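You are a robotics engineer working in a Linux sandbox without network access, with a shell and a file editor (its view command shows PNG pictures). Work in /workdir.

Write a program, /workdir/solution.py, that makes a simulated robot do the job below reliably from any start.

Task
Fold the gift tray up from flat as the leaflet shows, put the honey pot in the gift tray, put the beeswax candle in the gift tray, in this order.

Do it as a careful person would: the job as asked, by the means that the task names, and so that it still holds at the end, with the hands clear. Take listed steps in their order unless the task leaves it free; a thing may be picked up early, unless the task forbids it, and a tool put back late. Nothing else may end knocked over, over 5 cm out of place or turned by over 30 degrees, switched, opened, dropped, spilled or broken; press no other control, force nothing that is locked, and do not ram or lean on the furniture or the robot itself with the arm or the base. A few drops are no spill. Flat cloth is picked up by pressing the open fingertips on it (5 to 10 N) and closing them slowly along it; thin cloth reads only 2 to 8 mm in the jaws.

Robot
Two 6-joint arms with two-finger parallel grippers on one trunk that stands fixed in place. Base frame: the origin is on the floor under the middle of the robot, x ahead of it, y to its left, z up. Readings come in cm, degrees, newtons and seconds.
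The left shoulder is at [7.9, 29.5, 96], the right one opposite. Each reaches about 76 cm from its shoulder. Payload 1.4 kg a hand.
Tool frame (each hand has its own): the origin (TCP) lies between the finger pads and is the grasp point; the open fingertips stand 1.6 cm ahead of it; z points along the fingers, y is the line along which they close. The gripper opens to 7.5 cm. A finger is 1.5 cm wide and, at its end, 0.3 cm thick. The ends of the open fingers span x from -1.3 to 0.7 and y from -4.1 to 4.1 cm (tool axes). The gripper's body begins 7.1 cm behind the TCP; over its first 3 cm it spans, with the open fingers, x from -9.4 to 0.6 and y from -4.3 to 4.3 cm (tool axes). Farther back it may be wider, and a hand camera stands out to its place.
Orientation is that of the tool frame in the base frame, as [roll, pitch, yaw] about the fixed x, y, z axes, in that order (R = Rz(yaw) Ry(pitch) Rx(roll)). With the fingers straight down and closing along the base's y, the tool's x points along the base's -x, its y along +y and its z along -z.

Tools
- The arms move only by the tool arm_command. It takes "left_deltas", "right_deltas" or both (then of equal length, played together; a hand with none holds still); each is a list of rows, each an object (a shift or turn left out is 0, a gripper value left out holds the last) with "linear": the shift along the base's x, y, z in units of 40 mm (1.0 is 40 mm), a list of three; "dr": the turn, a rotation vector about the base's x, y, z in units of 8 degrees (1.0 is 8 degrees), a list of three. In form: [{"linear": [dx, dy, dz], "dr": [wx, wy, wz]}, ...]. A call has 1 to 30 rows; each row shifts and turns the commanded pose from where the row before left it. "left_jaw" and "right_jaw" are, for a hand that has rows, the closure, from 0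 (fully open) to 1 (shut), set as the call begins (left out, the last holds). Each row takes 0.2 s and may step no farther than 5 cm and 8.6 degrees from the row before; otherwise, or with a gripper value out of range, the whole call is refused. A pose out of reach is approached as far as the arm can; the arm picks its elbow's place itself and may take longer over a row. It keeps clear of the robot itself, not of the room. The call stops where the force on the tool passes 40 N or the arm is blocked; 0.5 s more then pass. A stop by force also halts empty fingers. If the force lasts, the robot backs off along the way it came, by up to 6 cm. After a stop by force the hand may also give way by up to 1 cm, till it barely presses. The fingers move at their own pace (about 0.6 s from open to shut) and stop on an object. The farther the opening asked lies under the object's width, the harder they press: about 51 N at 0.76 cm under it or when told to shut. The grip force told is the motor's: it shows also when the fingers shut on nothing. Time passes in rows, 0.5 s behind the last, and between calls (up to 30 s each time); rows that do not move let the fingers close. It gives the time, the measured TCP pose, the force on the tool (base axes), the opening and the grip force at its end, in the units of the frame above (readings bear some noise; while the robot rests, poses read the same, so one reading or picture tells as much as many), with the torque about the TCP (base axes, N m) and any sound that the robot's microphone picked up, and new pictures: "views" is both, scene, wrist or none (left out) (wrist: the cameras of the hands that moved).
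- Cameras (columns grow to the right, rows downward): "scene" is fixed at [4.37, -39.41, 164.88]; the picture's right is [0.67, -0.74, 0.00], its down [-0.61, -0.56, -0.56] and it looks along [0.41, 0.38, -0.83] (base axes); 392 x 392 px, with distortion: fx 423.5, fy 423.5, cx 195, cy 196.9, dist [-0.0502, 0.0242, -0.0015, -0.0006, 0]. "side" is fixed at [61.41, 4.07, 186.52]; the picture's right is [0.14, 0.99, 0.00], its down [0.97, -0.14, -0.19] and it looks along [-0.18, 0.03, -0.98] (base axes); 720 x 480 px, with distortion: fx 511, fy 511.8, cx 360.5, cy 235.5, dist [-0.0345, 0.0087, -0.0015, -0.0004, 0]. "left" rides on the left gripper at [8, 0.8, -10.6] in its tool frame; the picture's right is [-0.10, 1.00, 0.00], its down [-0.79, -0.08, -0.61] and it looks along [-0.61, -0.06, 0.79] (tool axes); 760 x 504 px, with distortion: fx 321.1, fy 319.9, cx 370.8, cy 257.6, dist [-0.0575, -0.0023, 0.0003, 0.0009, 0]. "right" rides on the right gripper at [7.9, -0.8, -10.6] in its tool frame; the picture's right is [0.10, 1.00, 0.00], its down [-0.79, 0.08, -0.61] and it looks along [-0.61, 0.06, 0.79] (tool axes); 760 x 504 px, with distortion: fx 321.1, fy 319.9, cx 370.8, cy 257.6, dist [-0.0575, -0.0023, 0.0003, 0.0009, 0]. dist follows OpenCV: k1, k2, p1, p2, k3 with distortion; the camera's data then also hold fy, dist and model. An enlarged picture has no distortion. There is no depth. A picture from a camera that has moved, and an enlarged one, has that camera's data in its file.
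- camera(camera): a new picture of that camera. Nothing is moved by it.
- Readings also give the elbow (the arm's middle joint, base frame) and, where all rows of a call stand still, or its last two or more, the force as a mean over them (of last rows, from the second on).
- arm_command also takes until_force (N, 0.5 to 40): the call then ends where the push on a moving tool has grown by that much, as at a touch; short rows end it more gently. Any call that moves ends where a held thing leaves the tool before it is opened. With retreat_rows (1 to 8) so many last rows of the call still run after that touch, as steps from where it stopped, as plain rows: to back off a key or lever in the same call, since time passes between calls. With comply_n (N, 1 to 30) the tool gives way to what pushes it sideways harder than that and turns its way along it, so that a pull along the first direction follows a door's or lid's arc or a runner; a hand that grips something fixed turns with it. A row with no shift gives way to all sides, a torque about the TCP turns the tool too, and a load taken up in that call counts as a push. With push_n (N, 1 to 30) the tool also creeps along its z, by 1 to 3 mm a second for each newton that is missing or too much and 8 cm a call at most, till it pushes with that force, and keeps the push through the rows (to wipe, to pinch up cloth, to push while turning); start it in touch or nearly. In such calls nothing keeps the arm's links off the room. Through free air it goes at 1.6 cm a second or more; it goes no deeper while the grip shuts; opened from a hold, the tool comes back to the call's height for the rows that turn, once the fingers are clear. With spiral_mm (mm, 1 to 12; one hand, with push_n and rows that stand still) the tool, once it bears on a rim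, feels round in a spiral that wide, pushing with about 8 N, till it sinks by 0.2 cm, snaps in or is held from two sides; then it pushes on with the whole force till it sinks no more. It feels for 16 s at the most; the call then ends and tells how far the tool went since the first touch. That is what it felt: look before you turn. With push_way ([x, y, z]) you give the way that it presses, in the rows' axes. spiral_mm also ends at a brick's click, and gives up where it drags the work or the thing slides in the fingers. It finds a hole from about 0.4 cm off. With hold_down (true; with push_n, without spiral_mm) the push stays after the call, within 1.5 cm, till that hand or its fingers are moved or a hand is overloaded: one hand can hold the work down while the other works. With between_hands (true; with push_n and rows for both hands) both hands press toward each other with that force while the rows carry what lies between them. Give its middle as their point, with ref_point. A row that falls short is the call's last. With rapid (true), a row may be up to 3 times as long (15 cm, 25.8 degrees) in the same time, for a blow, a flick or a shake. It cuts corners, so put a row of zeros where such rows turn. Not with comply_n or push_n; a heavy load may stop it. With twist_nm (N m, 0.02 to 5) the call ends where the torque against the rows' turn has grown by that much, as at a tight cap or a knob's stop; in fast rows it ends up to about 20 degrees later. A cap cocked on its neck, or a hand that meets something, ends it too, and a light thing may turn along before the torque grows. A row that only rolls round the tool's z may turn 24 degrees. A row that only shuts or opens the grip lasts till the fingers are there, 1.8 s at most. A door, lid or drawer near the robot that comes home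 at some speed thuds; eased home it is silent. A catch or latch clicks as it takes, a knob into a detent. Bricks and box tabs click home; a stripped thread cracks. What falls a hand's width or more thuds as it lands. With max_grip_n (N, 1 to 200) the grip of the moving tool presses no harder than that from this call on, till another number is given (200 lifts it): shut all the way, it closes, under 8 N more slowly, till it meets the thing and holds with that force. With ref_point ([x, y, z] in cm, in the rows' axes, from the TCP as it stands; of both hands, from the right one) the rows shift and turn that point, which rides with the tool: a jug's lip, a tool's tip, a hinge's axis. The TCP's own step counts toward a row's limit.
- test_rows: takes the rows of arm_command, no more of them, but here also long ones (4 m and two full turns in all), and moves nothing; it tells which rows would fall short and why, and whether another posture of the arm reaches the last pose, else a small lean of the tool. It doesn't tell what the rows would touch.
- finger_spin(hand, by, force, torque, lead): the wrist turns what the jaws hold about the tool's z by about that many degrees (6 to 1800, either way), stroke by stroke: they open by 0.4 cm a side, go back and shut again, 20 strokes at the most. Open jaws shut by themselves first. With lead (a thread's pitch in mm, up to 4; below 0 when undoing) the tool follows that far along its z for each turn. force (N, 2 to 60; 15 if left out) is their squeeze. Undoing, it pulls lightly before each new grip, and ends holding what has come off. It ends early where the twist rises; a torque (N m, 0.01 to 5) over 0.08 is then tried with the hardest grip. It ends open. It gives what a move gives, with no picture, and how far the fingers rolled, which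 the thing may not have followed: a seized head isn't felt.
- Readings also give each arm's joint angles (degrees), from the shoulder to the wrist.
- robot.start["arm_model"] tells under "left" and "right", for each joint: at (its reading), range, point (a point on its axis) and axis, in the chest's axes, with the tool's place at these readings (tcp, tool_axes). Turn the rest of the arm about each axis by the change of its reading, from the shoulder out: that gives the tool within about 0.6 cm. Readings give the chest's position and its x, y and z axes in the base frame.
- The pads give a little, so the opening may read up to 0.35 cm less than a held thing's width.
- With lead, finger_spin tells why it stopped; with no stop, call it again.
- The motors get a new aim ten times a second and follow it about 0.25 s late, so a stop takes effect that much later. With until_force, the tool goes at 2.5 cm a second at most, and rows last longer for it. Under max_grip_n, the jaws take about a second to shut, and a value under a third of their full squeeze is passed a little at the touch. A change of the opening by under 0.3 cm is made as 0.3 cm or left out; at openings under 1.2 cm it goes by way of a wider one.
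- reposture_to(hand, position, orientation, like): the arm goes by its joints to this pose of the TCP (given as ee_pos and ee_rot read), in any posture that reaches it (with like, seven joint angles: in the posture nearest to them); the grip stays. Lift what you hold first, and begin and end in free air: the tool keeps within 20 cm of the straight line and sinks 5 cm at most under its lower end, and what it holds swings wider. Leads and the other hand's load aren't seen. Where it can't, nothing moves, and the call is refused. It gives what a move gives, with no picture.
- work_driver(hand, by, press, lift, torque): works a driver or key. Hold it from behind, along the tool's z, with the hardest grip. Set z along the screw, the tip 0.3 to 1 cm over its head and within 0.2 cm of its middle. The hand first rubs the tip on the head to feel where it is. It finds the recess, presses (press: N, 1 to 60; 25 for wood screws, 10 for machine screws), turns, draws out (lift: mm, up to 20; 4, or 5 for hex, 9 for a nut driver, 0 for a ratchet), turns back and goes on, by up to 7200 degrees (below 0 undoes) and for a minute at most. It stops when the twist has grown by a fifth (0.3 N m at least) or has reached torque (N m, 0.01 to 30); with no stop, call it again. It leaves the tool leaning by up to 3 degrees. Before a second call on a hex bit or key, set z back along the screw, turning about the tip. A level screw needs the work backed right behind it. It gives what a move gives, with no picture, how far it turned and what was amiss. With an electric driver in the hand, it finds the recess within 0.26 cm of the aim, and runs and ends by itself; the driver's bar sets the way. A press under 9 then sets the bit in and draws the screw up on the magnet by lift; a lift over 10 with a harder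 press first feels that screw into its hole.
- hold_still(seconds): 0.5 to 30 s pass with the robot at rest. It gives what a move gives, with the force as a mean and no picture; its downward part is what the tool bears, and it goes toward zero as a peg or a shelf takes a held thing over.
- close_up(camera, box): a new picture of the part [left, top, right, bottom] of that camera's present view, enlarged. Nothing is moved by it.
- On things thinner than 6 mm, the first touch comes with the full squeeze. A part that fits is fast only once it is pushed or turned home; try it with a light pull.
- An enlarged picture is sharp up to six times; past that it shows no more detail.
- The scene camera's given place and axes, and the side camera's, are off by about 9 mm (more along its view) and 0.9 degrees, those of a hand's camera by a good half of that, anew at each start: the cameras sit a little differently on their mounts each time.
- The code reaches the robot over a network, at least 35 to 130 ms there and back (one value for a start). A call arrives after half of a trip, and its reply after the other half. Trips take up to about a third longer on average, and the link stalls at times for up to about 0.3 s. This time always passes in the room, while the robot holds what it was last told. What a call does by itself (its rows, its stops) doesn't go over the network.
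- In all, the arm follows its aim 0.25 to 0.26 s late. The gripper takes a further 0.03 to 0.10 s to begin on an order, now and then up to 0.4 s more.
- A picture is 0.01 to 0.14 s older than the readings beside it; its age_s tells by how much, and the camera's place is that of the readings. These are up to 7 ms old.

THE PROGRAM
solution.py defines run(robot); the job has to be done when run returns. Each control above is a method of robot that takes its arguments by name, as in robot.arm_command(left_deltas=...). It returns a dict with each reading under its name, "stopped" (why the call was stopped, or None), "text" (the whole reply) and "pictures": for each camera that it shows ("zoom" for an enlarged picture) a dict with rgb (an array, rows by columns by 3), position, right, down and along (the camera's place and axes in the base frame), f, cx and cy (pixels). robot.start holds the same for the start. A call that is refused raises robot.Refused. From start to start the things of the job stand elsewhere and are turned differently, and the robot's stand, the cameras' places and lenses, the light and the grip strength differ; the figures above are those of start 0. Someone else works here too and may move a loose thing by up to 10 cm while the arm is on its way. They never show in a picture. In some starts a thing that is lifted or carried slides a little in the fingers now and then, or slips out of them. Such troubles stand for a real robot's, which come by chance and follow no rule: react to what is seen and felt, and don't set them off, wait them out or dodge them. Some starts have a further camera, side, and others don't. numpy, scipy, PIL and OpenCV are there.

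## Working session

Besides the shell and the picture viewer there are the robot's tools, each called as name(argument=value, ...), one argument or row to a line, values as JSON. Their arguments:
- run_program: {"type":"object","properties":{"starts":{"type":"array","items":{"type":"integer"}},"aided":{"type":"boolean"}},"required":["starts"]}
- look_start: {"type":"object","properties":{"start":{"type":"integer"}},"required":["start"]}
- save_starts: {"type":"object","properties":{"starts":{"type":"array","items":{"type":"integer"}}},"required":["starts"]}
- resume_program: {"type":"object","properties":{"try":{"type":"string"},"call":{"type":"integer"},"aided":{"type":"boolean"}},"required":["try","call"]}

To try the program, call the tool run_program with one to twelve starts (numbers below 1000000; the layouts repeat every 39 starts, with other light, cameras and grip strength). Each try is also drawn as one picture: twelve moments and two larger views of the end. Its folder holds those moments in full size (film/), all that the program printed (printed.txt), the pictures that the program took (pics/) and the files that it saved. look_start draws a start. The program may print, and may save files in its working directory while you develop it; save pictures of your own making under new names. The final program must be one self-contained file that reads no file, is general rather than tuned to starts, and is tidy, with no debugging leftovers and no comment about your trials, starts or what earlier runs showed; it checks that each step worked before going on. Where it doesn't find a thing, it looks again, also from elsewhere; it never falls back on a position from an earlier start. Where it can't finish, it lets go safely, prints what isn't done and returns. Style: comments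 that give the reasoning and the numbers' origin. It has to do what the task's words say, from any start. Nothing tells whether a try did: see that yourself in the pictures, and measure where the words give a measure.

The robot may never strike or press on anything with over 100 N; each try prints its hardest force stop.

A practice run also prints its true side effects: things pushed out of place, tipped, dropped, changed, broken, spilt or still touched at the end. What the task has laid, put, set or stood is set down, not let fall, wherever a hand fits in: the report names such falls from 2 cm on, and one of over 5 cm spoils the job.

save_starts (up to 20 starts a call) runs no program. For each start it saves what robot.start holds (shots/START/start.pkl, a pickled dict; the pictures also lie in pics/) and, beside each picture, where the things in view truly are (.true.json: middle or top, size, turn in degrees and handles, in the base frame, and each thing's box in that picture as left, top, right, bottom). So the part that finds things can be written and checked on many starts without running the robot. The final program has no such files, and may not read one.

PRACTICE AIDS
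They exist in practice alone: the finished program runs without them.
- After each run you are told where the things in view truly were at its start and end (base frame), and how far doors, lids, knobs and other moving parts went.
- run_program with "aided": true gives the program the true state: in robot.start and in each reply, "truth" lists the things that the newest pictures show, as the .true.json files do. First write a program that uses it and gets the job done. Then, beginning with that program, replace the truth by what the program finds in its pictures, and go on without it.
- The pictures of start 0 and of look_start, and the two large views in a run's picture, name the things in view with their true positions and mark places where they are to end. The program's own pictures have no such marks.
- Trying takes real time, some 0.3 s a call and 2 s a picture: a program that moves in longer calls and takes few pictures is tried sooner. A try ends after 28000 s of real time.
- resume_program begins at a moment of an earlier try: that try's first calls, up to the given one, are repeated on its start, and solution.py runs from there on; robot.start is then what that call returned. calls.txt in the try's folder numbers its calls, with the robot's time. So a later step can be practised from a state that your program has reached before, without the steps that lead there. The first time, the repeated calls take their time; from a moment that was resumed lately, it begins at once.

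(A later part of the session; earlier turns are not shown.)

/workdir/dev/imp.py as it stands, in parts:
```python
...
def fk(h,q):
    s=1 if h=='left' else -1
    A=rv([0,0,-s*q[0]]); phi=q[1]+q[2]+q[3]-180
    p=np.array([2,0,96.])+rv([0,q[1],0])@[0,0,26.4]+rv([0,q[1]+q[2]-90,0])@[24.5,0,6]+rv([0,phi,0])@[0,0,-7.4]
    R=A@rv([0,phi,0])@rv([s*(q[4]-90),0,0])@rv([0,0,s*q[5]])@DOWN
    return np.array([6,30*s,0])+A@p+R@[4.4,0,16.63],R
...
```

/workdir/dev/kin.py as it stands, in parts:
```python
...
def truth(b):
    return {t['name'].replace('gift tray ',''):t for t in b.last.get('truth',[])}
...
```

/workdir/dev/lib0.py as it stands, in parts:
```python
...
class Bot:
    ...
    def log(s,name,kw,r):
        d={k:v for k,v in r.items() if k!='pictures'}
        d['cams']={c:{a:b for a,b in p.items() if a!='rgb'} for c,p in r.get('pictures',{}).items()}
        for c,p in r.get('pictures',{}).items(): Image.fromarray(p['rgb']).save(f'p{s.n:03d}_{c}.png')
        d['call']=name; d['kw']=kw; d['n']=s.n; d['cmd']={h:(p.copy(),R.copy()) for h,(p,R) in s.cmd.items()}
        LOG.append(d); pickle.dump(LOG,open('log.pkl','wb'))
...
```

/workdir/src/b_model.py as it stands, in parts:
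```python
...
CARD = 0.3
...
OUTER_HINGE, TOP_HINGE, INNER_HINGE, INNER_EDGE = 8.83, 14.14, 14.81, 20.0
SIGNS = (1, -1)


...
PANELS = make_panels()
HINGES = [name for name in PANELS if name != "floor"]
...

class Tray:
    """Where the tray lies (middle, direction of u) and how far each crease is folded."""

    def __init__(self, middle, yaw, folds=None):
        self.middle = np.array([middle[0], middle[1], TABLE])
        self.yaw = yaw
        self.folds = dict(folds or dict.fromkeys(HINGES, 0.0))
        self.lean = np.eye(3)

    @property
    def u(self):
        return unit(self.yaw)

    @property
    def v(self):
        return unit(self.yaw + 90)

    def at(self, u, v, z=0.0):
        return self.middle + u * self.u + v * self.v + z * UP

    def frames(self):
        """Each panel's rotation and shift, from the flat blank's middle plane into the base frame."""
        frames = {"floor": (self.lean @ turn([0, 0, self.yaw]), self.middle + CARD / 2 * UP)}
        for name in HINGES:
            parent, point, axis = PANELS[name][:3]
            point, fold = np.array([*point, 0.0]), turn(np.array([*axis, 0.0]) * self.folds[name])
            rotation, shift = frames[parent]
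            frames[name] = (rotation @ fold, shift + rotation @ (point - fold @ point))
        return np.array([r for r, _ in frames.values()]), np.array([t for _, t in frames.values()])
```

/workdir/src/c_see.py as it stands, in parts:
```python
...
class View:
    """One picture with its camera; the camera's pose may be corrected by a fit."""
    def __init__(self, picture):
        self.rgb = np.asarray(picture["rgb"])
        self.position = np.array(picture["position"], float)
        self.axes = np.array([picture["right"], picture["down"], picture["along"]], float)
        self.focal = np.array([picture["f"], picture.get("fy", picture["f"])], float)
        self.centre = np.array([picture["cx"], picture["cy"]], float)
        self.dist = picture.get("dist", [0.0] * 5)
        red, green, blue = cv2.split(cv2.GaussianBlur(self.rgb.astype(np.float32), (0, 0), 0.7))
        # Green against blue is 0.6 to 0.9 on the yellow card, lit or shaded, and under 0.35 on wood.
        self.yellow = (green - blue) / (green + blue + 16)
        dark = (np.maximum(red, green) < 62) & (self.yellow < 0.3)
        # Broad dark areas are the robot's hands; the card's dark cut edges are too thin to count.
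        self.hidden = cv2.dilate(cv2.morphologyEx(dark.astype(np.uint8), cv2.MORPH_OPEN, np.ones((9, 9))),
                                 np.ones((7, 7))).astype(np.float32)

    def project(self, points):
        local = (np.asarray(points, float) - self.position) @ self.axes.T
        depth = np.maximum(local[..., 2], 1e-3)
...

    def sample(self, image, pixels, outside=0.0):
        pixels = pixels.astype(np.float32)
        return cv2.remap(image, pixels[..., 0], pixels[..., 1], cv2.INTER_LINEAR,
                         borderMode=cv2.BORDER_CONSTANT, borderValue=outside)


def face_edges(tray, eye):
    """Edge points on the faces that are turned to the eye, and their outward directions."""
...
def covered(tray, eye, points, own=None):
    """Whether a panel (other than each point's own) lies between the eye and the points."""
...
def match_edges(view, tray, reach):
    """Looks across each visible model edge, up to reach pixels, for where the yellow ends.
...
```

```bash
cd /workdir; cp -r src src_old; cat > src/a_base.py <<'EOF'
import itertools

import cv2
import numpy as np
from scipy import ndimage
from scipy.spatial.transform import Rotation

# Lengths are in cm, angles in degrees, forces in N. TABLE is the top's nominal height: the
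# calibration shifts each arm's frame until the flat blank lies at it.
TABLE = 74.0
FORWARD, LEFT, UP = np.eye(3)
SIGNS = (1, -1)


class Failed(Exception):
    """A step could not be done; the text says why."""


def sin(a):
    return np.sin(np.radians(a))


def cos(a):
    return np.cos(np.radians(a))


def angle_of(x, y):
    return np.degrees(np.arctan2(y, x))


def unit(azimuth):
    return np.array([cos(azimuth), sin(azimuth), 0.0])


def turn(vector):
    """Rotation matrix of a rotation vector in degrees."""
    return cv2.Rodrigues(np.radians(np.asarray(vector, float)))[0]


def turn_vector(matrix):
    return Rotation.from_matrix(matrix).as_rotvec(degrees=True)


def wrap(angle, period=360.0):
    return (angle + period / 2) % period - period / 2


def length(vector):
    return np.linalg.norm(vector, axis=-1)
EOF
python3 - <<'EOF'
s=open('/workdir/src/b_model.py').read()
s=s.replace("SIGNS = (1, -1)\n","")
s=s[:s.index("class Tray:")]+'''class Tray:
    """The tray's state as one vector: middle (3), lean (2), direction of u (1), then each crease's angle."""

    def __init__(self, state):
        self.state = state

    @property
    def middle(self):
        return self.state[:3].copy()

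    @property
    def yaw(self):
        return self.state[5]

    @property
    def axes(self):
        return turn([*self.state[3:5], 0]) @ turn(self.yaw * UP)

    def __getitem__(self, hinge):
        return self.state[6 + HINGES.index(hinge)]

    def __setitem__(self, hinge, angle):
        self.state[6 + HINGES.index(hinge)] = angle

    def copy(self):
        return Tray(self.state.copy())

    def at(self, u, v, z=0.0):
        """A point of the base frame; z counts from the floor's underside."""
        return self.state[:3] + self.axes @ [u, v, z]

    def local(self, point):
        return (point - self.state[:3]) @ self.axes

    def move(self, vector=np.zeros(3), about=np.zeros(3), shift=np.zeros(3)):
        """Turns the whole tray about a point, then shifts it."""
        axes = turn(vector) @ self.axes
        self.state[:3] = about + turn(vector) @ (self.state[:3] - about) + shift
        lean = np.cross(UP, axes[:, 2]) / np.sinc(np.arccos(min(axes[2, 2], 1.0)) / np.pi)
        self.state[3:5] = np.degrees(lean[:2])
        self.state[5] = angle_of(*(turn(-np.degrees(lean)) @ axes)[:2, 0])
        return self

    def lay(self):
        self.state[2:5] = TABLE, 0.0, 0.0
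        return self

    def frames(self):
        """Each panel's rotation and shift, from the flat blank's middle plane into the base frame."""
        frames = {"floor": (self.axes, self.at(0, 0, CARD / 2))}
        for name, angle in zip(HINGES, self.state[6:]):
            parent, point, axis = PANELS[name][:3]
            point, fold = np.array([*point, 0.0]), turn(np.array([*axis, 0.0]) * angle)
            rotation, shift = frames[parent]
            frames[name] = (rotation @ fold, shift + rotation @ (point - fold @ point))
        return np.array([r for r, _ in frames.values()]), np.array([t for _, t in frames.values()])

    def outlines(self):
        """The corners of every panel in the base frame."""
        return [np.c_[panel[3], np.zeros(len(panel[3]))] @ rotation.T + shift
                for rotation, shift, panel in zip(*self.frames(), PANELS.values())]
'''
open('/workdir/src/b_model.py','w').write(s)
EOF
cat > src/d_arm.py <<'EOF'


# ---------------------------------------------------------------- the arms

DOWN = np.diag([-1.0, 1.0, -1.0])
TIP = np.array([0.3, 0.0, 1.6])
# Link lengths and ranges are those of the robot's arm_model, whose third joint never moves.
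SHOULDER, WRIST = np.array([6.0, 30.0, 96.0]), np.array([4.4, 0.0, 16.63])
UPPER_ARM, FOREARM, FOREARM_BEND, HAND_LINK = 26.4, 25.224, 13.76, 7.4
RANGES = np.array([[-148, 173], [-88, 118], [FOREARM_BEND, 175], [-88, 88], [2, 178], [-118, 118]])
# Each joint is a spring (N m per degree) behind dry friction, which leaves it this many degrees short.
STIFFNESS = np.radians([80, 80, 80, 10, 10, 10])
LAG = np.array([0.35, 1.4, 1.0, 1.0, 1.0, 1.2])


class Pose:
    """The point between the fingertips, the tool's axes, and the force to press with there."""

    def __init__(self, point, axes, force=np.zeros(3)):
        self.point, self.axes, self.force = np.array(point, float), axes, np.array(force, float)

    def moved(self, shift):
        return Pose(self.point + shift, self.axes)

    def turned(self, vector, about):
        rotation = turn(vector)
        return Pose(about + rotation @ (self.point - about), rotation @ self.axes)

    def back(self, distance):
        return self.moved(-distance * self.axes[:, 2])

    def pressing(self, force):
        return Pose(self.point, self.axes, force)

    def towards(self, other, part):
        return Pose(self.point + part * (other.point - self.point),
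                    turn(part * turn_vector(other.axes @ self.axes.T)) @ self.axes,
                    self.force + part * (other.force - self.force))


def pointing(camera, tilt=0.0, way=0.0):
    """Tool axes with the camera at one azimuth and the fingers tilted from straight down toward another."""
    return turn(tilt * unit(way - 90)) @ turn((camera - 180) * UP) @ DOWN


def forward(side, joints):
    """TCP and tool axes for six joint angles."""
    swing, pitch = turn(-side * joints[0] * UP), sum(joints[1:4]) - 180
    links = np.array([joints[1], joints[1] + joints[2] - FOREARM_BEND, pitch + 180])
    reach = np.array([UPPER_ARM, FOREARM, HAND_LINK])
    axes = swing @ turn(pitch * LEFT) @ turn(side * (joints[4] - 90) * FORWARD) @ turn(side * joints[5] * UP) @ DOWN
    wrist = SHOULDER * [1, side, 1] + swing @ [2 + reach @ sin(links), 0, reach @ cos(links)]
    return wrist + axes @ WRIST, axes


def inverse(side, tcp, axes):
    """Joint angles for tool poses (any number at once), and how many degrees they keep from their limits."""
    wrist = tcp - axes @ WRIST - SHOULDER * [1, side, 1]
    swing = angle_of(wrist[..., 0], wrist[..., 1])
    rows = np.moveaxis(axes @ DOWN, (-2, -1), (0, 1))
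    outward, across = cos(swing) * rows[0] + sin(swing) * rows[1], cos(swing) * rows[1] - sin(swing) * rows[0]
    pitch = angle_of(rows[2, 2], outward[2])
    r = length(wrist[..., :2]) - 2 + HAND_LINK * sin(pitch)
    z = wrist[..., 2] + HAND_LINK * cos(pitch)
    span = np.hypot(r, z)
    elbow = np.degrees(np.arccos(np.clip((span ** 2 - UPPER_ARM ** 2 - FOREARM ** 2) / (2 * UPPER_ARM * FOREARM), -1, 1)))
    lift = angle_of(z, r) - angle_of(UPPER_ARM + FOREARM * cos(elbow), FOREARM * sin(elbow))
    elbow = elbow + FOREARM_BEND
    joints = np.stack([-side * swing, lift, elbow, pitch + 180 - lift - elbow,
                       90 - side * np.degrees(np.arcsin(np.clip(across[2], -1, 1))),
                       side * angle_of(across[1], across[0])], -1)
    # Near full stretch the elbow's angle says little, so each cm of reach left counts as 5 degrees.
    spare = np.minimum(joints - RANGES[:, 0], RANGES[:, 1] - joints).min(-1)
    return joints, np.minimum(spare, 5 * (UPPER_ARM + FOREARM - span))


class Arm:
    """One arm: its calibration, what it was last told, and the commands that bring it to a pose."""

    def __init__(self, name, side, reply):
        self.name, self.side = name, side
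        # Camera shift (3) and turn (3) on the hand, joint offsets (6), shift of the whole arm (3).
        self.error = np.zeros(15)
        self.read(reply)
        self.adopt(self.measured)
        picture = reply["pictures"][name]
        tcp, axes = forward(side, self.measured)
        self.mount = (picture["position"] - tcp) @ axes, np.array([picture[k] for k in ("right", "down", "along")]) @ axes

    def read(self, reply):
        axes = Rotation.from_euler("xyz", reply[self.name + "_ee_rot"], degrees=True).as_matrix()
        self.measured = inverse(self.side, np.array(reply[self.name + "_ee_pos"], float), axes)[0]
        self.gap = reply[self.name + "_finger_gap"]

    def adopt(self, joints):
        """Takes these joint angles as what the robot now holds as its command."""
        self.planned, self.sent = joints.copy(), forward(self.side, joints)
        self.way, self.force = np.zeros(6), np.zeros(3)

    def true_pose(self, joints, error=None):
        error = self.error if error is None else error
        tcp, axes = forward(self.side, joints + error[6:12])
        return Pose(tcp + error[12:] + axes @ TIP, axes)

    @property
    def pose(self):
        return self.true_pose(self.measured)

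    @property
    def aim(self):
        return self.true_pose(self.planned).pressing(self.force)

    def solve(self, points, axes):
        joints, spare = inverse(self.side, points - axes @ TIP - self.error[12:], axes)
        return joints - self.error[6:12], spare

    def joints_in(self, view):
        """The joint readings at which a picture of this hand's camera was taken."""
        axes = view.axes.T @ self.mount[1]
        return inverse(self.side, view.position - axes @ self.mount[0], axes)[0]

    def place_camera(self, view, hand, error):
        view.position = hand.point + hand.axes @ (self.mount[0] + error[:3] - TIP)
        view.axes = self.mount[1] @ (hand.axes @ turn(error[3:6])).T

    def command(self, pose):
        """The TCP pose to ask for: ahead by each joint's lag, and by the spring travel that gives the force."""
        joints, spare = self.solve(pose.point, pose.axes)
        if spare < 0:
            raise Failed(f"the {self.name} hand cannot reach")
        self.way = np.clip(self.way + (joints - self.planned) / 0.1, -1, 1)
        self.planned, self.force = joints, pose.force
        ahead = joints + LAG * self.way
        if pose.force.any():
            here = self.true_pose(joints).point
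            levers = np.array([self.true_pose(joints + step).point - here for step in 0.01 * np.eye(6)])
            ahead += levers / np.radians(0.01) / 100 @ pose.force / STIFFNESS
        return forward(self.side, ahead)


def row(start, end, part=1.0):
    """One row of arm_command: that part of the way between two TCP poses, in its units of 4 cm and 8 degrees."""
    return {"linear": (part * (end[0] - start[0]) / 4).tolist(),
            "dr": (part * turn_vector(end[1] @ start[1].T) / 8).tolist()}
EOF
cat > t9.py <<'EOF'
for n in ('a_base','b_model','d_arm'): exec(open(f'src/{n}.py').read())
from scipy.spatial.transform import Rotation as Rot
exec(open('dev/lib0.py').read().split('LOG=[]')[0]); exec(open('dev/imp.py').read().split('class Imp')[0])
rng=np.random.default_rng(0)
for s,h in((1,'left'),(-1,'right')):
    Q=np.array([20,40,70,50,90,0])+rng.uniform(-30,30,(5,6))
    F=[forward(s,q) for q in Q]; print(max(abs(f[0]-fk(h,q)[0]).max() for f,q in zip(F,Q)), abs(inverse(s,np.array([f[0] for f in F]),np.array([f[1] for f in F]))[0]-Q).max())
t=Tray(np.r_[40,3,74,0,0,30,np.zeros(12)]); R=t.axes; t.move([20,10,5],np.array([1,2,3.])); print(abs(t.axes-turn([20,10,5])@R).max(),t.state[:6])
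import pickle; st=pickle.load(open('shots/3/start.pkl','rb')); print({k:v for k,v in st['pictures']['left'].items() if k!='rgb'}, st['left_ee_pos'],st['left_ee_rot'])
for s in (3,4,5,6):
    st=pickle.load(open(f'shots/{s}/start.pkl','rb')); a=Arm('left',1,st); print(a.mount[0],a.mount[1].ravel().round(4))
EOF
python3 t9.py
```

```text
0.0003418203664438124 4.263256414560601e-14
0.0003397948387373617 4.263256414560601e-14
1.1102230246251565e-16 [ 52.34366988 -16.17303749  62.97139544  19.53236577  10.87035206
  35.06441834]
{'position': array([ 22.65,  14.  , 106.54]), 'right': array([ 0.11  ,  0.9938, -0.0145]), 'down': array([ 0.7863, -0.0781,  0.6129]), 'along': array([ 0.608 , -0.0788, -0.79  ]), 'f': 321.1, 'cx': 370.8, 'cy': 257.6, 'fy': 319.9, 'dist': array([-0.0575, -0.0023,  0.0003,  0.0009,  0.    ]), 'model': 'radial', 'age_s': 0.024} [30.57, 12.96, 95.93] [-179.2, 0.0, 179.2]
[  7.93374866   0.78108884 -10.62194109] [-9.610e-02  9.953e-01  6.000e-04 -7.873e-01 -7.570e-02 -6.119e-01
 -6.090e-01 -5.930e-02  7.909e-01]
[  7.92559123   0.74089213 -10.6215951 ] [-0.0965  0.9953 -0.0018 -0.7885 -0.0775 -0.6103 -0.6076 -0.0573  0.7921]
[  7.97919222   0.78164153 -10.64236478] [-0.0971  0.9952 -0.0015 -0.7871 -0.0777 -0.612  -0.6092 -0.0583  0.7909]
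[  7.89247688   0.76903588 -10.61926045] [-0.0968  0.9953  0.0016 -0.7873 -0.0756 -0.612  -0.609  -0.0604  0.7908]
```

```bash
cd /workdir; python3 - <<'EOF'
s=open('src_old/c_see.py').read()
s=s.replace('''    def sample(self, image''','''    def ground(self, pixel, height):
        """Where the ray through a pixel meets a level plane."""
        lens = np.array([[self.focal[0], 0, self.centre[0]], [0, self.focal[1], self.centre[1]], [0, 0, 1]])
        ray = np.r_[cv2.undistortPoints(np.array([[pixel]], float), lens, np.array(self.dist))[0, 0], 1] @ self.axes
        return self.position + ray * (height - self.position[2]) / min(ray[2], -1e-3)

    def sample(self, image''')
s=s.replace('''                                 np.ones((7, 7))).astype(np.float32)
''','''                                 np.ones((7, 7))).astype(np.float32)
        # +1 where the picture is yellow, -1 where it is not, 0 where a hand is in the way.
        self.vote = np.clip((self.yellow - 0.4) / 0.1, -1, 1) * (1 - self.hidden)
''')
s=s.replace("(self.yellow < 0.3)","(self.yellow < 0.42)")
s+='''

def search(views, tray, span, step, yaw_span, yaw_step):
    """The tray shifted and turned on a grid to where its outline best parts yellow from the rest."""
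    probes = []
    for view in views:
        points, outward = (a[EDGE_PANEL > 0][::3] for a in face_edges(tray, view.position))
        outside = points + max(0.6, step / 2) * outward
        outside = outside[~covered(tray, view.position, view.position + 3 * (outside - view.position))]
        inside = points - max(0.6, step / 2) * outward
        probes.append((np.r_[inside, outside] - tray.middle, np.r_[np.ones(len(inside)), -np.ones(len(outside))]))
    steps = step * np.arange(-round(span / step), round(span / step) + 1)
    shifts = np.array([[x, y, 0] for x in steps for y in steps])
    yaws = yaw_step * np.arange(-round(yaw_span / yaw_step), round(yaw_span / yaw_step) + 1)
    score = np.array([sum(view.sample(view.vote, view.project((tray.middle + shifts)[:, None]
                                                               + points @ turn(yaw * UP).T)) @ signs
                          for view, (points, signs) in zip(views, probes)) for yaw in yaws])
    # Among equal scores the nearest place wins.
    score = score - 0.3 * length(shifts) / step - 0.3 * abs(yaws)[:, None] / yaw_step
    yaw, shift = np.unravel_index(score.argmax(), score.shape)
    return tray.copy().move(yaws[yaw] * UP, tray.middle, shifts[shift])


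def find_fingertips(views, guesses):
    """The two open fingertips: the top of what stays dark in all of one hand's pictures, near each guess."""
    bright = cv2.GaussianBlur(np.max([view.rgb.max(2) for view in views], 0).astype(np.float32), (0, 0), 0.6)
    tips = []
    for left, top in guesses.astype(int) - 45:
        patch = cv2.resize(bright[top:top + 130, left:left + 90], None, fx=3, fy=3)
        dark = cv2.morphologyEx((patch < np.percentile(patch, [8, 70]).mean()).astype(np.uint8),
                                cv2.MORPH_OPEN, np.ones((7, 7)))
        labels = ndimage.label(dark)[0]
        rows, columns = np.nonzero(labels == np.bincount(labels[-1], minlength=2)[1:].argmax() + 1)
        if len(rows) == 0 or rows.min() == 0:
            return None
        tips.append([left + (columns[rows < rows.min() + 6].mean() - 1) / 3, top + (rows.min() - 1) / 3])
    return np.array(tips)


def find_table_edge(views, y):
    """x of the table's front edge at y: the longest straight step from dark to the table's pale wood."""
    xs, ys = np.arange(5, 50, 0.1), np.arange(-30, 30, 0.5)
    best = (0.0, None)
    for slope in np.arange(-0.06, 0.061, 0.01):
        grid = np.stack(np.broadcast_arrays(xs[:, None] + slope * ys, y + ys, TABLE), -1)
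        support = np.zeros(len(xs) - 6)
        for view in views:
            pixels = view.project(grid)
            blue = view.sample(view.rgb[..., 2].astype(np.float32), pixels, np.nan)
            yellow = view.sample(view.yellow, pixels) > 0.55
            wood = np.percentile(view.rgb[..., 2], 80)
            step = np.clip((blue[6:] - blue[:-6]) / wood, 0, 0.6) * (blue[6:] > 0.5 * wood)
            support += np.nansum(step * ~yellow[:-6], 0 + 1)
        support = ndimage.gaussian_filter1d(support, 2.0)
        best = max(best, (support.max(), xs[3 + support.argmax()]), key=lambda pair: pair[0])
    # A full step of 0.6 along 12 cm is the least that counts.
    return best[1] if best[0] > 0.6 * 24 else None


class Tracker:
    """A Kalman filter over both arms' calibration and the tray, fed with the card's edges in hand pictures.

    The hands truly lie some degrees and millimetres from their readings. Constant joint offsets,
    a shift of the arm and the camera's seat explain that to about 1 mm and 0.4 degrees.
    """

    ARM_SPREAD = np.r_[[0.5] * 3, [0.4] * 3, [1.0, 1.0, 1.0, 1.5, 1.5, 2.0], [0.7] * 3]
    # The corner of each open finger that its camera sees as the tip, in tool axes from the TCP.
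    FINGERTIPS = np.array([[0.72, -3.92, 1.55], [0.72, 3.92, 1.55]])

    def __init__(self, arms):
        self.arms = arms
        self.tray = Tray(np.r_[42.0, 0.0, TABLE, np.zeros(3 + len(HINGES))])
        self.spread = np.diag(np.r_[self.ARM_SPREAD, self.ARM_SPREAD, np.full(len(self.tray.state), 0.2)] ** 2)
        self.doubt(10, 30)

    def reset(self, index, spread):
        self.spread[index, :] = self.spread[:, index] = 0
        self.spread[index, index] = spread ** 2

    def doubt(self, shift, yaw, lean=0.0, folds=None):
        """Says how far off the tray's state may be now that it was handled; without lean it lies on the table."""
        for k, spread in enumerate([shift, shift, shift if lean else 0.03, lean + 0.15, lean + 0.15, yaw]):
            self.reset(30 + k, spread)
        for hinge, spread in (folds or {}).items():
            self.reset(36 + HINGES.index(hinge), spread)

    def deviation(self, hinge):
        return np.sqrt(np.diag(self.spread)[36 + HINGES.index(hinge)])

    def part(self, arm):
        return slice(0, 15) if arm is self.arms[0] else slice(15, 30)

    def store(self, state, spread):
        for arm in self.arms:
            arm.error = state[self.part(arm)].copy()
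        self.tray.state[:] = state[30:48]
        self.spread = spread[:48, :48].copy()

    def seat_camera(self, arm, views):
        """Finds how the camera sits on its hand from where it sees the open fingertips."""
        view, state = views[0], np.r_[self.arms[0].error, self.arms[1].error, self.tray.state]

        def tips(x):
            arm.place_camera(view, Pose(TIP, np.eye(3)), x[self.part(arm)])
            return view.project(self.FINGERTIPS).ravel()

        joints, guess = arm.joints_in(view), tips(state)
        slope = np.array([tips(state + step) - guess for step in 0.01 * np.eye(48)]).T / 0.01
        arm.place_camera(view, arm.true_pose(joints, np.zeros(15)), np.zeros(15))
        seen = find_fingertips(views, guess.reshape(2, 2))
        if seen is None:
            return False
        miss = seen.ravel() - guess
        weight = np.linalg.inv(slope @ self.spread @ slope.T + 1.5 ** 2 * np.eye(4))
        if miss @ weight @ miss > 25:
            return False
        gain = self.spread @ slope.T @ weight
        self.store(state + gain @ miss, self.spread - gain @ slope @ self.spread)
        return True

    def fit(self, arm, view, joints, span=1.5, yaw_span=6.0, loaded=False):
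        """Corrects the state from one picture and the camera's pose in it; False if the tray doesn't fit."""
        # The last six numbers are this one picture's unexplained hand pose, which grows under load.
        wobble = np.repeat([0.4, 1.2] if loaded else [0.12, 0.4], 3)
        prior = np.r_[self.arms[0].error, self.arms[1].error, self.tray.state, np.zeros(6)]
        spread = np.diag(np.r_[np.zeros(48), wobble ** 2])
        spread[:48, :48] = self.spread
        precision = np.linalg.inv(spread)

        def model(x):
            hand = arm.true_pose(joints, x[self.part(arm)])
            arm.place_camera(view, hand.turned(x[51:], hand.point).moved(x[48:51]), x[self.part(arm)])
            return Tray(x[30:48])

        def misses(x):
            points = face_edges(model(x), eye)[0][found]
            return np.einsum("ni,ni->n", view.project(points) - pixels[found], normals[found])

        state = prior.copy()
        tray = model(state)
        if span > 3:
            tray = search([view], tray, span, 1.5, yaw_span, 5.0)
        state[30:48] = search([view], tray, min(span, 2.0), 0.5, min(yaw_span, 6.0), 2.0).state
        free = np.r_[np.arange(48)[self.part(arm)], 30:54]
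        for reach in (16, 16, 10, 6, 4):
            usable, found, pixels, normals = match_edges(view, model(state), reach)
            eye = view.position
            if found.sum() < 25:
                break
            miss, slope = misses(state), np.zeros((found.sum(), len(state)))
            slope[:, free] = np.array([misses(state + step) - miss for step in 0.01 * np.eye(54)[free]]).T / 0.01
            start, left = state, miss
            for _ in range(4):
                weighted = slope.T / (reach / 3) ** 2 / (1 + (4 * left / reach) ** 2)
                spread = np.linalg.inv(precision + weighted @ slope)
                state = prior + spread @ weighted @ (slope @ (start - prior) - miss)
                left = miss + slope @ (state - start)
        usable, found, pixels, normals = match_edges(view, model(state), 3)
        self.quality = usable.sum(), found.sum(), (state - prior) @ precision @ (state - prior)
        if found.sum() < max(25, 0.55 * usable.sum()) or self.quality[2] > 70:
            model(prior)
            return False
        self.store(state, spread)
        return True
'''
s=s.replace("0 + 1)","1)")
open('src/e_see.py','w').write(s)
EOF
rm src/c_see.py; mv src/d_arm.py src/c_arm.py; mv src/e_see.py src/d_see.py
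cat > dev/tfit.py <<'EOF'
import pickle,sys,glob,copy,time,json
from PIL import Image
for n in sorted(glob.glob('/workdir/src/*.py')): exec(compile(open(n).read(),n,'exec'))
exec(open('/workdir/dev/truth.py').read())
def loadpic(d,L,n,c):
    pic=dict(L[n]['cams'][c]); pic['rgb']=np.array(Image.open(f'/workdir/runs/{d}/p{n:03d}_{c}.png').convert('RGB')); return pic
EOF
cat > dev/truth.py <<'EOF'
np.set_printoptions(precision=2,suppress=True,linewidth=220)
TN={('wall',-1):'front wall',('wall',1):'back wall'}
for e,en in((-1,'left'),(1,'right')):
    for s,sn in((-1,'front'),(1,'back')): TN['ear',e,s]=f'{en} {sn} ear'
    TN['outer',e]=f'{en} outer wall'; TN['top',e]=f'{en} wall top'; TN['inner',e]=f'{en} inner wall'
def true_tray(truth,like=None):
    """truth as a Tray; with like, in that tray's sense of u (nan where unseen)"""
    T={t['name'].replace('gift tray ',''):t for t in truth}
    g=T.get('gift tray',{'centre':[np.nan]*3,'yaw':np.nan,'tilt':np.nan})
    tr=Tray(np.r_[g['centre'][:2],g['centre'][2]-0.1,g['tilt'],0,g['yaw'],np.full(12,np.nan)]); f=1
    if like is not None:
        votes=[]
        for h,n in TN.items():
            if n in T and h[0] in('wall','outer'):
                l=like.local(np.array(T[n]['pivot'])); votes.append(np.sign(l[1 if h[0]=='wall' else 0])*h[1])
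        if (abs(wrap(g['yaw']-like.yaw))>90 if 'gift tray' in T else sum(votes)<0): f=-1; tr.state[5]=wrap(tr.yaw+180)
    for h,n in TN.items():
        if n in T: tr[(h[0],)+tuple(f*x for x in h[1:])]=T[n]['now']
    return tr
def draw(view,tray,reach=3):
    im=view.rgb.copy(); us,fo,px,nm=match_edges(view,tray,reach)
    P=view.project(face_edges(tray,view.position)[0])
    for p,u,f in zip(P,us,fo):
        if u: cv2.circle(im,(int(round(p[0])),int(round(p[1]))),1,(0,255,0) if f else (255,0,0),-1)
    return im
EOF
cat > t10.py <<'EOF'
exec(open('dev/tfit.py').read())
for d in ('017_start18','017_start33','017_start5'):
    L=pickle.load(open(f'runs/{d}/log.pkl','rb')); st=dict(L[0]); st['pictures']={c:loadpic(d,L,0,c) for c in L[0]['cams']}
    arms=[Arm('left',1,st),Arm('right',-1,st)]; T=Tracker(arms); t=time.time()
    V={a:[View(loadpic(d,L,n,a.name)) for n in range(len(L)) if a.name in L[n]['cams']] for a in arms}
    for a in arms: print(T.seat_camera(a,V[a][:3]),a.error[:6])
    t=time.time(); T.tray.state[:]=search([V[a][0] for a in arms]+[View(st['pictures']['scene'])],T.tray,24,2,90,5).state
    print(T.tray.state[:6],true_tray(L[0]['truth'],T.tray).state[:6],time.time()-t)
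    for k in range(8):
        for a in arms:
            v=V[a][k]; t=time.time(); j=a.joints_in(v); p0=a.true_pose(j)
            ok=T.fit(a,v,j,*((6,10) if k<1 else ())); p1=a.true_pose(j)
            print(a.name[0],k,ok,np.array(T.quality),T.tray.state[[0,1,5]],p1.point-p0.point,turn_vector(p1.axes@p0.axes.T),round(time.time()-t,2))
    for a in arms: print(a.error)
    print(T.tray.state[6:],find_table_edge(V[arms[0]][:8]+V[arms[1]][:8],0))
EOF
python3 t10.py
```

```text
True [ 0.44 -0.41  0.12 -0.    0.07  0.15]
True [ 0.33  0.8   0.12 -0.03  0.06 -0.22]
[ 48.  -8.  74.   0.   0. -80.] [ 45.7  -5.5  74.    0.    0.  -79. ] 0.741218090057373
l 0 True [269.   234.     4.04] [ 48.86  -5.54 -75.37] [ 0.29 -0.75  0.66] [-2.09 -1.3  -0.07] 0.09
r 0 True [235.   179.     6.08] [ 45.93  -6.06 -78.87] [-0.12 -0.34  0.13] [0.88 0.82 2.52] 0.09
l 1 True [237.   222.     7.81] [ 45.79  -5.91 -79.29] [ 0.73  0.37 -0.55] [ 0.8   0.36 -0.48] 0.09
r 1 True [229.   210.     5.49] [ 45.5   -6.02 -79.18] [ 0.53 -0.42  0.19] [-0.7  -0.41 -0.04] 0.08
l 2 True [187.   174.     7.52] [ 45.45  -6.   -79.17] [ 0.02  0.03 -0.2 ] [ 0.46 -0.05  0.21] 0.08
r 2 True [212.  191.    7.8] [ 45.42  -6.06 -79.14] [ 0.17  0.   -0.04] [-0.14 -0.14  0.04] 0.08
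l 3 True [180.   161.     2.61] [ 45.41  -6.04 -79.11] [-0.01 -0.01 -0.01] [-0.01  0.   -0.14] 0.08
r 3 True [203. 178.   8.] [ 45.4  -6.1 -79.2] [-0.13  0.02 -0.16] [-0.19  0.17  0.19] 0.08
l 4 True [198.   179.     3.79] [ 45.4   -6.05 -79.14] [-0.04 -0.01  0.01] [0.11 0.01 0.1 ] 0.08
r 4 True [247.   208.     5.76] [ 45.42  -6.05 -79.1 ] [ 0.08  0.06 -0.05] [ 0.13 -0.06 -0.14] 0.08
l 5 True [205.   187.     5.41] [ 45.41  -6.08 -79.12] [-0.    0.01 -0.09] [-0.16  0.14  0.05] 0.08
r 5 True [232.   200.     2.05] [ 45.42  -6.09 -79.08] [ 0.04 -0.   -0.  ] [ 0.   -0.   -0.05] 0.09
l 6 True [260.   222.     3.87] [ 45.41  -6.04 -79.03] [-0.1   0.04 -0.  ] [ 0.01 -0.08 -0.07] 0.08
r 6 True [183.   172.     1.04] [ 45.41  -6.03 -79.04] [-0.03  0.    0.02] [-0.03 -0.01 -0.04] 0.08
l 7 True [209.  186.    4.2] [ 45.39  -6.04 -79.05] [ 0.01  0.03 -0.05] [-0.09  0.1   0.06] 0.08
r 7 True [223.   214.     2.97] [ 45.4   -6.03 -79.05] [-0.01 -0.   -0.02] [-0.01  0.01  0.08] 0.08
[ 0.52 -0.37  0.08  0.09 -0.02  0.35 -0.5   1.   -0.33 -0.02 -1.92 -4.09 -0.09 -0.04  0.61]
[ 0.32  0.74  0.05 -0.24  0.17 -0.38 -0.35  0.31 -0.34  1.48  1.06 -2.78  0.11  0.03  0.19]
[ 0.   -0.07  0.04  0.22  0.16  0.09  0.09  0.07  0.07  0.11  0.05  0.04] 32.6999999999999
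True [ 0.7   0.39 -0.05 -0.06  0.09 -0.01]
True [-0.4  -0.02  0.53 -0.05 -0.01  0.12]
[ 40.  10.  74.   0.   0. -85.] [ 39.6   9.3  74.    0.    0.  -87. ] 0.4982631206512451
l 0 True [278.   255.     0.68] [ 40.25   9.14 -86.55] [0.32 0.   0.66] [-0.01 -1.14  0.02] 0.08
r 0 True [269.   237.     0.83] [ 39.76   9.22 -87.45] [-0.17 -0.23  0.27] [-0.05  0.88 -0.1 ] 0.08
l 1 True [255.   232.     5.26] [ 39.59   9.11 -87.01] [-0.41  0.15 -0.26] [0.03 0.52 0.35] 0.08
r 1 True [212.   200.     3.87] [ 39.57   9.22 -86.4 ] [ 0.44 -0.15 -0.26] [-0.02  0.15  0.52] 0.08
l 2 True [183.   170.     5.55] [ 39.5    9.27 -86.52] [ 0.11  0.06 -0.2 ] [0.23 0.03 0.11] 0.08
r 2 True [201.   182.     4.38] [ 39.48   9.32 -86.68] [-0.13  0.03 -0.03] [0.13 0.04 0.23] 0.08
l 3 True [184.   162.     6.33] [ 39.47   9.38 -86.79] [ 0.    0.12 -0.09] [ 0.49  0.23 -0.19] 0.08
r 3 True [165.   165.     5.12] [ 39.43   9.29 -86.68] [ 0.09 -0.06  0.07] [0.02 0.07 0.01] 0.08
l 4 True [218.   193.     2.57] [ 39.49   9.29 -86.78] [ 0.08 -0.02 -0.04] [ 0.07 -0.06 -0.01] 0.08
r 4 True [221.   216.     9.01] [ 39.53   9.4  -86.7 ] [ 0.02 -0.02 -0.05] [-0.   -0.01  0.18] 0.08
l 5 True [207.   187.     1.58] [ 39.51   9.4  -86.68] [-0.02  0.03 -0.03] [-0.03  0.07  0.04] 0.08
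r 5 True [207.   192.     5.11] [ 39.5    9.4  -86.68] [ 0.    0.03 -0.06] [ 0.06  0.09 -0.06] 0.08
l 6 True [221.  187.    1.7] [ 39.5    9.38 -86.7 ] [-0.    0.01 -0.02] [-0.05  0.03  0.04] 0.08
r 6 True [249.  235.    1.7] [ 39.5    9.38 -86.69] [ 0.   -0.02  0.01] [-0.04 -0.02  0.06] 0.08
l 7 True [223.   189.     0.75] [ 39.49   9.37 -86.7 ] [ 0.    0.01 -0.01] [0.   0.02 0.01] 0.08
r 7 True [199.  169.    4.5] [ 39.48   9.44 -86.74] [-0.07  0.05 -0.08] [ 0.14  0.08 -0.05] 0.08
[ 0.91  0.45 -0.05  0.16 -0.64  0.11 -0.51 -0.33  0.26  0.19  0.4  -0.48 -0.13  0.    0.16]
[-0.36  0.    0.51  0.13 -0.17  0.29 -0.79  0.82  0.15  0.3  -1.2  -1.56  0.14 -0.    0.5 ]
[ 0.03 -0.01  0.1   0.13  0.1   0.04  0.1   0.08  0.08  0.1   0.05  0.05] 22.899999999999935
True [ 0.99 -0.41 -0.08  0.1   0.13 -0.02]
True [ 0.38  0.53 -0.49 -0.11  0.01 -0.01]
[ 32.  12.  74.   0.   0. -70.] [ 32.2  11.4  74.    0.    0.  -67. ] 0.466961145401001
l 0 True [256.   245.     3.01] [ 29.63  10.34 -69.44] [-0.48 -0.81  0.47] [-2.18  1.13  0.04] 0.08
r 0 True [275.   252.     3.78] [ 31.46  11.23 -67.07] [-0.73 -1.16  0.2 ] [-1.68  1.14  0.09] 0.09
l 1 True [189.  169.    3.5] [ 31.62  11.25 -66.83] [-0.1  -0.23 -0.26] [ 0.09 -0.1   0.11] 0.08
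r 1 True [164.   154.    13.08] [ 31.73  11.39 -66.32] [ 0.32 -0.28 -0.33] [-0.37  0.14  0.69] 0.08
l 2 True [176.   172.     9.25] [ 31.6   11.42 -66.35] [ 0.06  0.08 -0.  ] [ 0.17 -0.09  0.14] 0.08
r 2 True [206.   185.     2.86] [ 31.54  11.34 -66.52] [-0.18  0.01  0.11] [-0.08  0.26 -0.16] 0.08
l 3 True [260.   225.     6.43] [ 31.57  11.32 -66.49] [-0.06  0.01  0.06] [ 0.14 -0.19  0.1 ] 0.08
r 3 True [152.   146.     1.67] [ 31.54  11.27 -66.56] [ 0.03  0.04 -0.06] [ 0.   -0.07 -0.08] 0.08
l 4 True [202.   182.     6.73] [ 31.52  11.29 -66.55] [ 0.01  0.   -0.04] [ 0.04 -0.19 -0.14] 0.08
r 4 True [224.   193.     1.55] [ 31.47  11.23 -66.66] [-0.11 -0.06 -0.04] [-0.16  0.19 -0.13] 0.08
l 5 True [195.   178.     1.55] [ 31.46  11.22 -66.64] [-0.03  0.01  0.  ] [-0.   -0.02 -0.06] 0.08
r 5 True [204.   186.     5.84] [ 31.44  11.22 -66.55] [ 0.05 -0.   -0.1 ] [-0.04  0.22  0.02] 0.08
l 6 True [249.   209.     2.24] [ 31.44  11.21 -66.55] [-0.01  0.01 -0.  ] [-0.03 -0.04  0.09] 0.08
r 6 True [196.   176.     3.54] [ 31.45  11.22 -66.57] [-0.01  0.01 -0.02] [-0.05 -0.04  0.  ] 0.08
l 7 True [192.   192.     5.32] [ 31.43  11.22 -66.57] [-0.02 -0.03  0.01] [ 0.01 -0.03 -0.06] 0.08
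r 7 True [203.   189.     1.79] [ 31.42  11.22 -66.59] [-0.01 -0.02 -0.02] [-0.    0.03 -0.1 ] 0.08
[ 0.96 -0.34 -0.21  0.38  0.54 -0.18 -0.15  0.3   0.55  1.02  0.03  2.43 -0.06  0.18  0.5 ]
[ 0.49  0.51 -0.52 -0.18 -0.36 -0.09 -0.52  0.63  1.    1.52  0.06 -1.04  0.06 -0.18  0.67]
[ 0.15  0.12  0.1   0.12  0.03  0.09  0.14  0.08  0.07 -0.02  0.01  0.01] 17.199999999999957
```

```bash
cd /workdir; cat > t11.py <<'EOF'
exec(open('dev/tfit.py').read())
ims=[]
for name in ('honey pot','beeswax candle'):
    out=[]
    for s in range(39):
        st=pickle.load(open(f'shots/{s}/start.pkl','rb'))
        for c in ('left','right','scene'):
            for t in json.load(open(f'shots/{s}/pics/000_{c}.true.json'))['things']:
                if t['name']==name and (c!='scene' or s%6==0):
                    b=t['box']; cx,cy=(b[0]+b[2])//2,(b[1]+b[3])//2; r=max(b[2]-b[0],b[3]-b[1])//2+5
                    rgb=np.pad(st['pictures'][c]['rgb'],((80,80),(80,80),(0,0)))[cy+80-r:cy+80+r,cx+80-r:cx+80+r]
                    out.append(cv2.resize(rgb,(125,125),interpolation=cv2.INTER_CUBIC))
    out=(out+[np.zeros((125,125,3),'u1')]*36)[:36]
    ims+=[np.hstack(out[i:i+12]) for i in (0,12,24)]
Image.fromarray(np.vstack(ims)).save('v.png')
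EOF
python3 t11.py
```

```text
Traceback (most recent call last):
  File "/workdir/t11.py", line 10, in <module>
    b=t['box']; cx,cy=(b[0]+b[2])//2,(b[1]+b[3])//2; r=max(b[2]-b[0],b[3]-b[1])//2+5
      ~^^^^^^^
KeyError: 'box'
```

View /workdir/v.png

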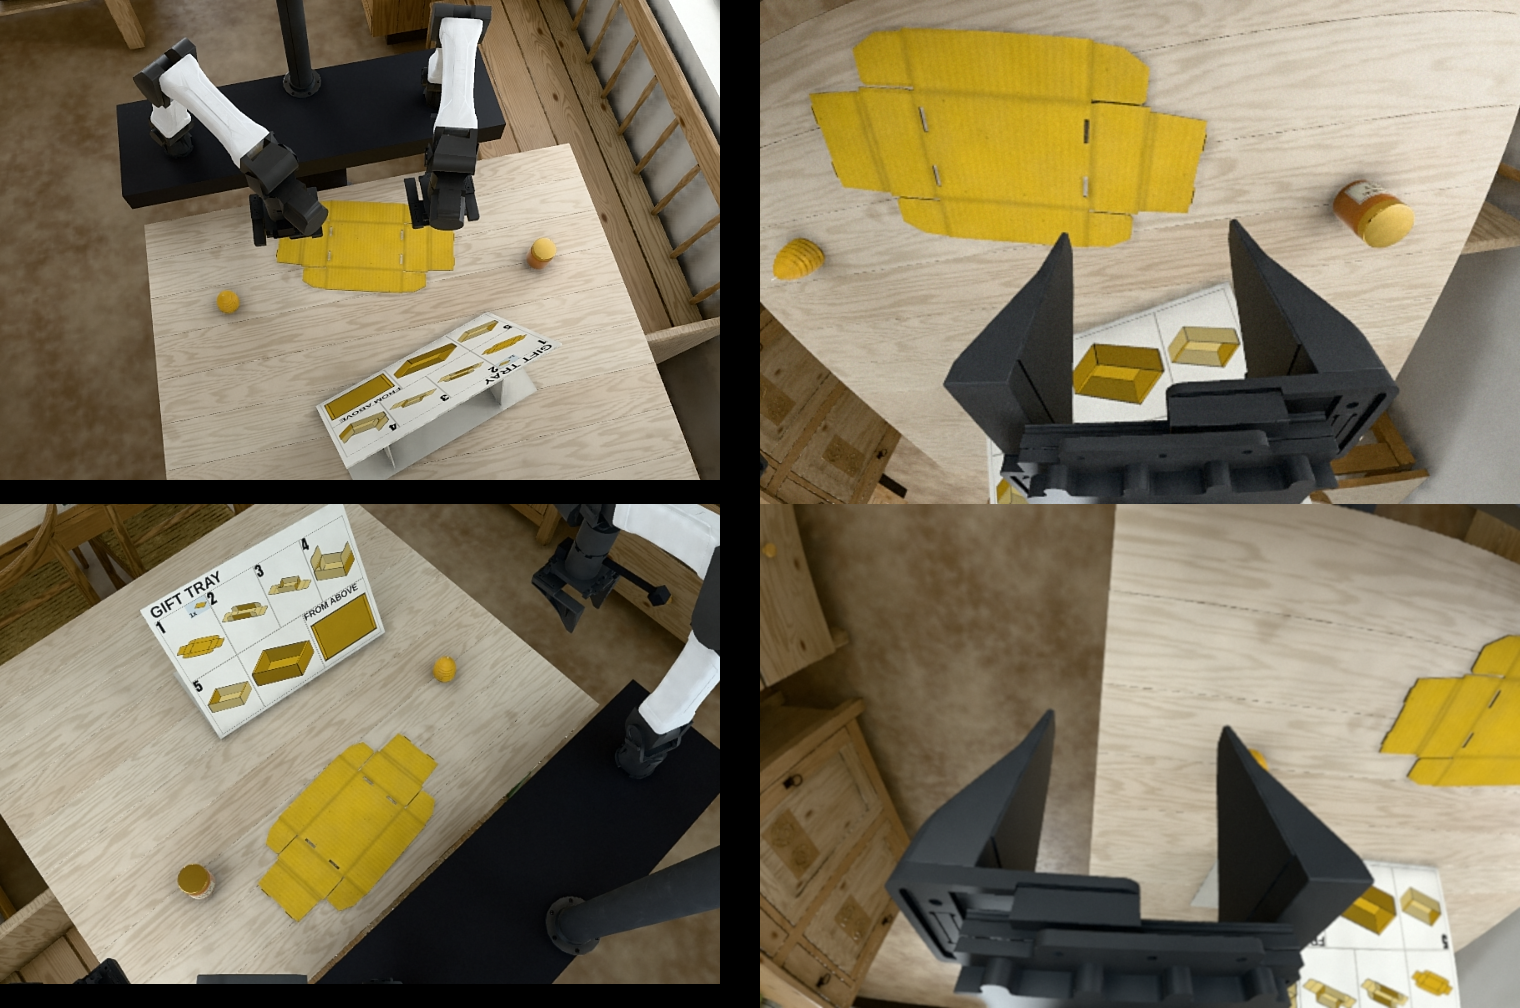

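```bash
cd /workdir; sed -i "s/if t\['name'\]==name and/if t['name']==name and 'box' in t and/" t11.py; python3 t11.py && echo ok
```

```text
Traceback (most recent call last):
  File "/workdir/t11.py", line 12, in <module>
    out.append(cv2.resize(rgb,(125,125),interpolation=cv2.INTER_CUBIC))
               ~~~~~~~~~~^^^^^^^^^^^^^^^^^^^^^^^^^^^^^^^^^^^^^^^^^^^^^
cv2.error: OpenCV(4.12.0) /io/opencv/modules/imgproc/src/resize.cpp:4208: error: (-215:Assertion failed) !ssize.empty() in function 'resize'
```

View /workdir/v.png

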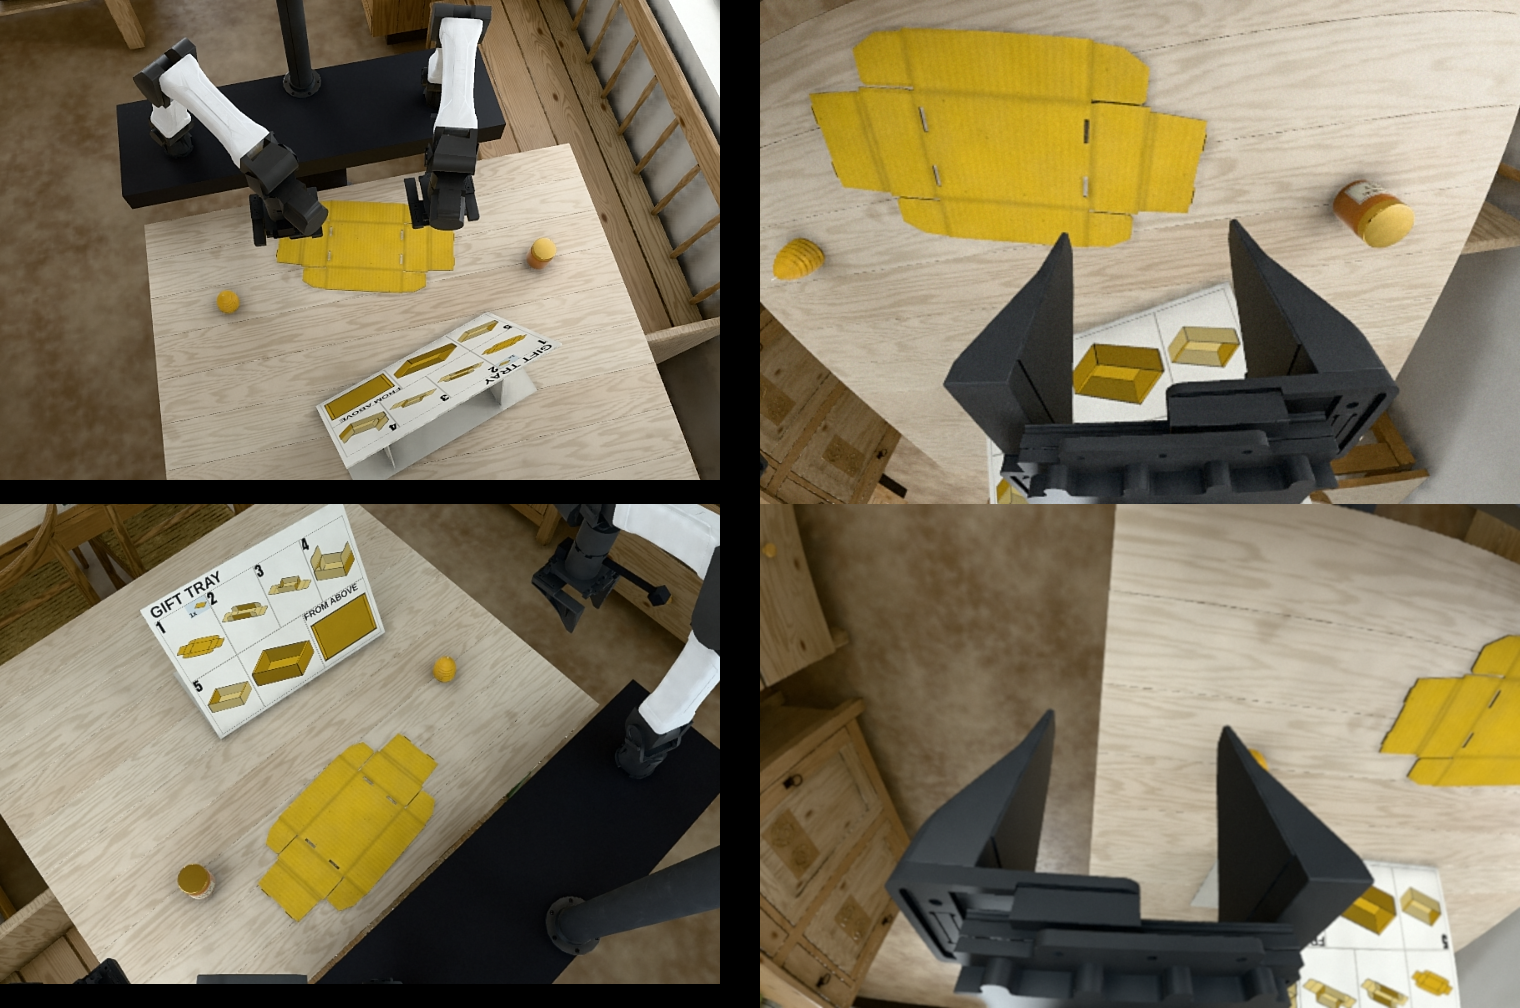

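```bash
cd /workdir; sed -i "s/                    out.append(cv2.resize/                    if rgb.size: out.append(cv2.resize/" t11.py; rm v.png; python3 t11.py && echo ok
```

```text
ok
```

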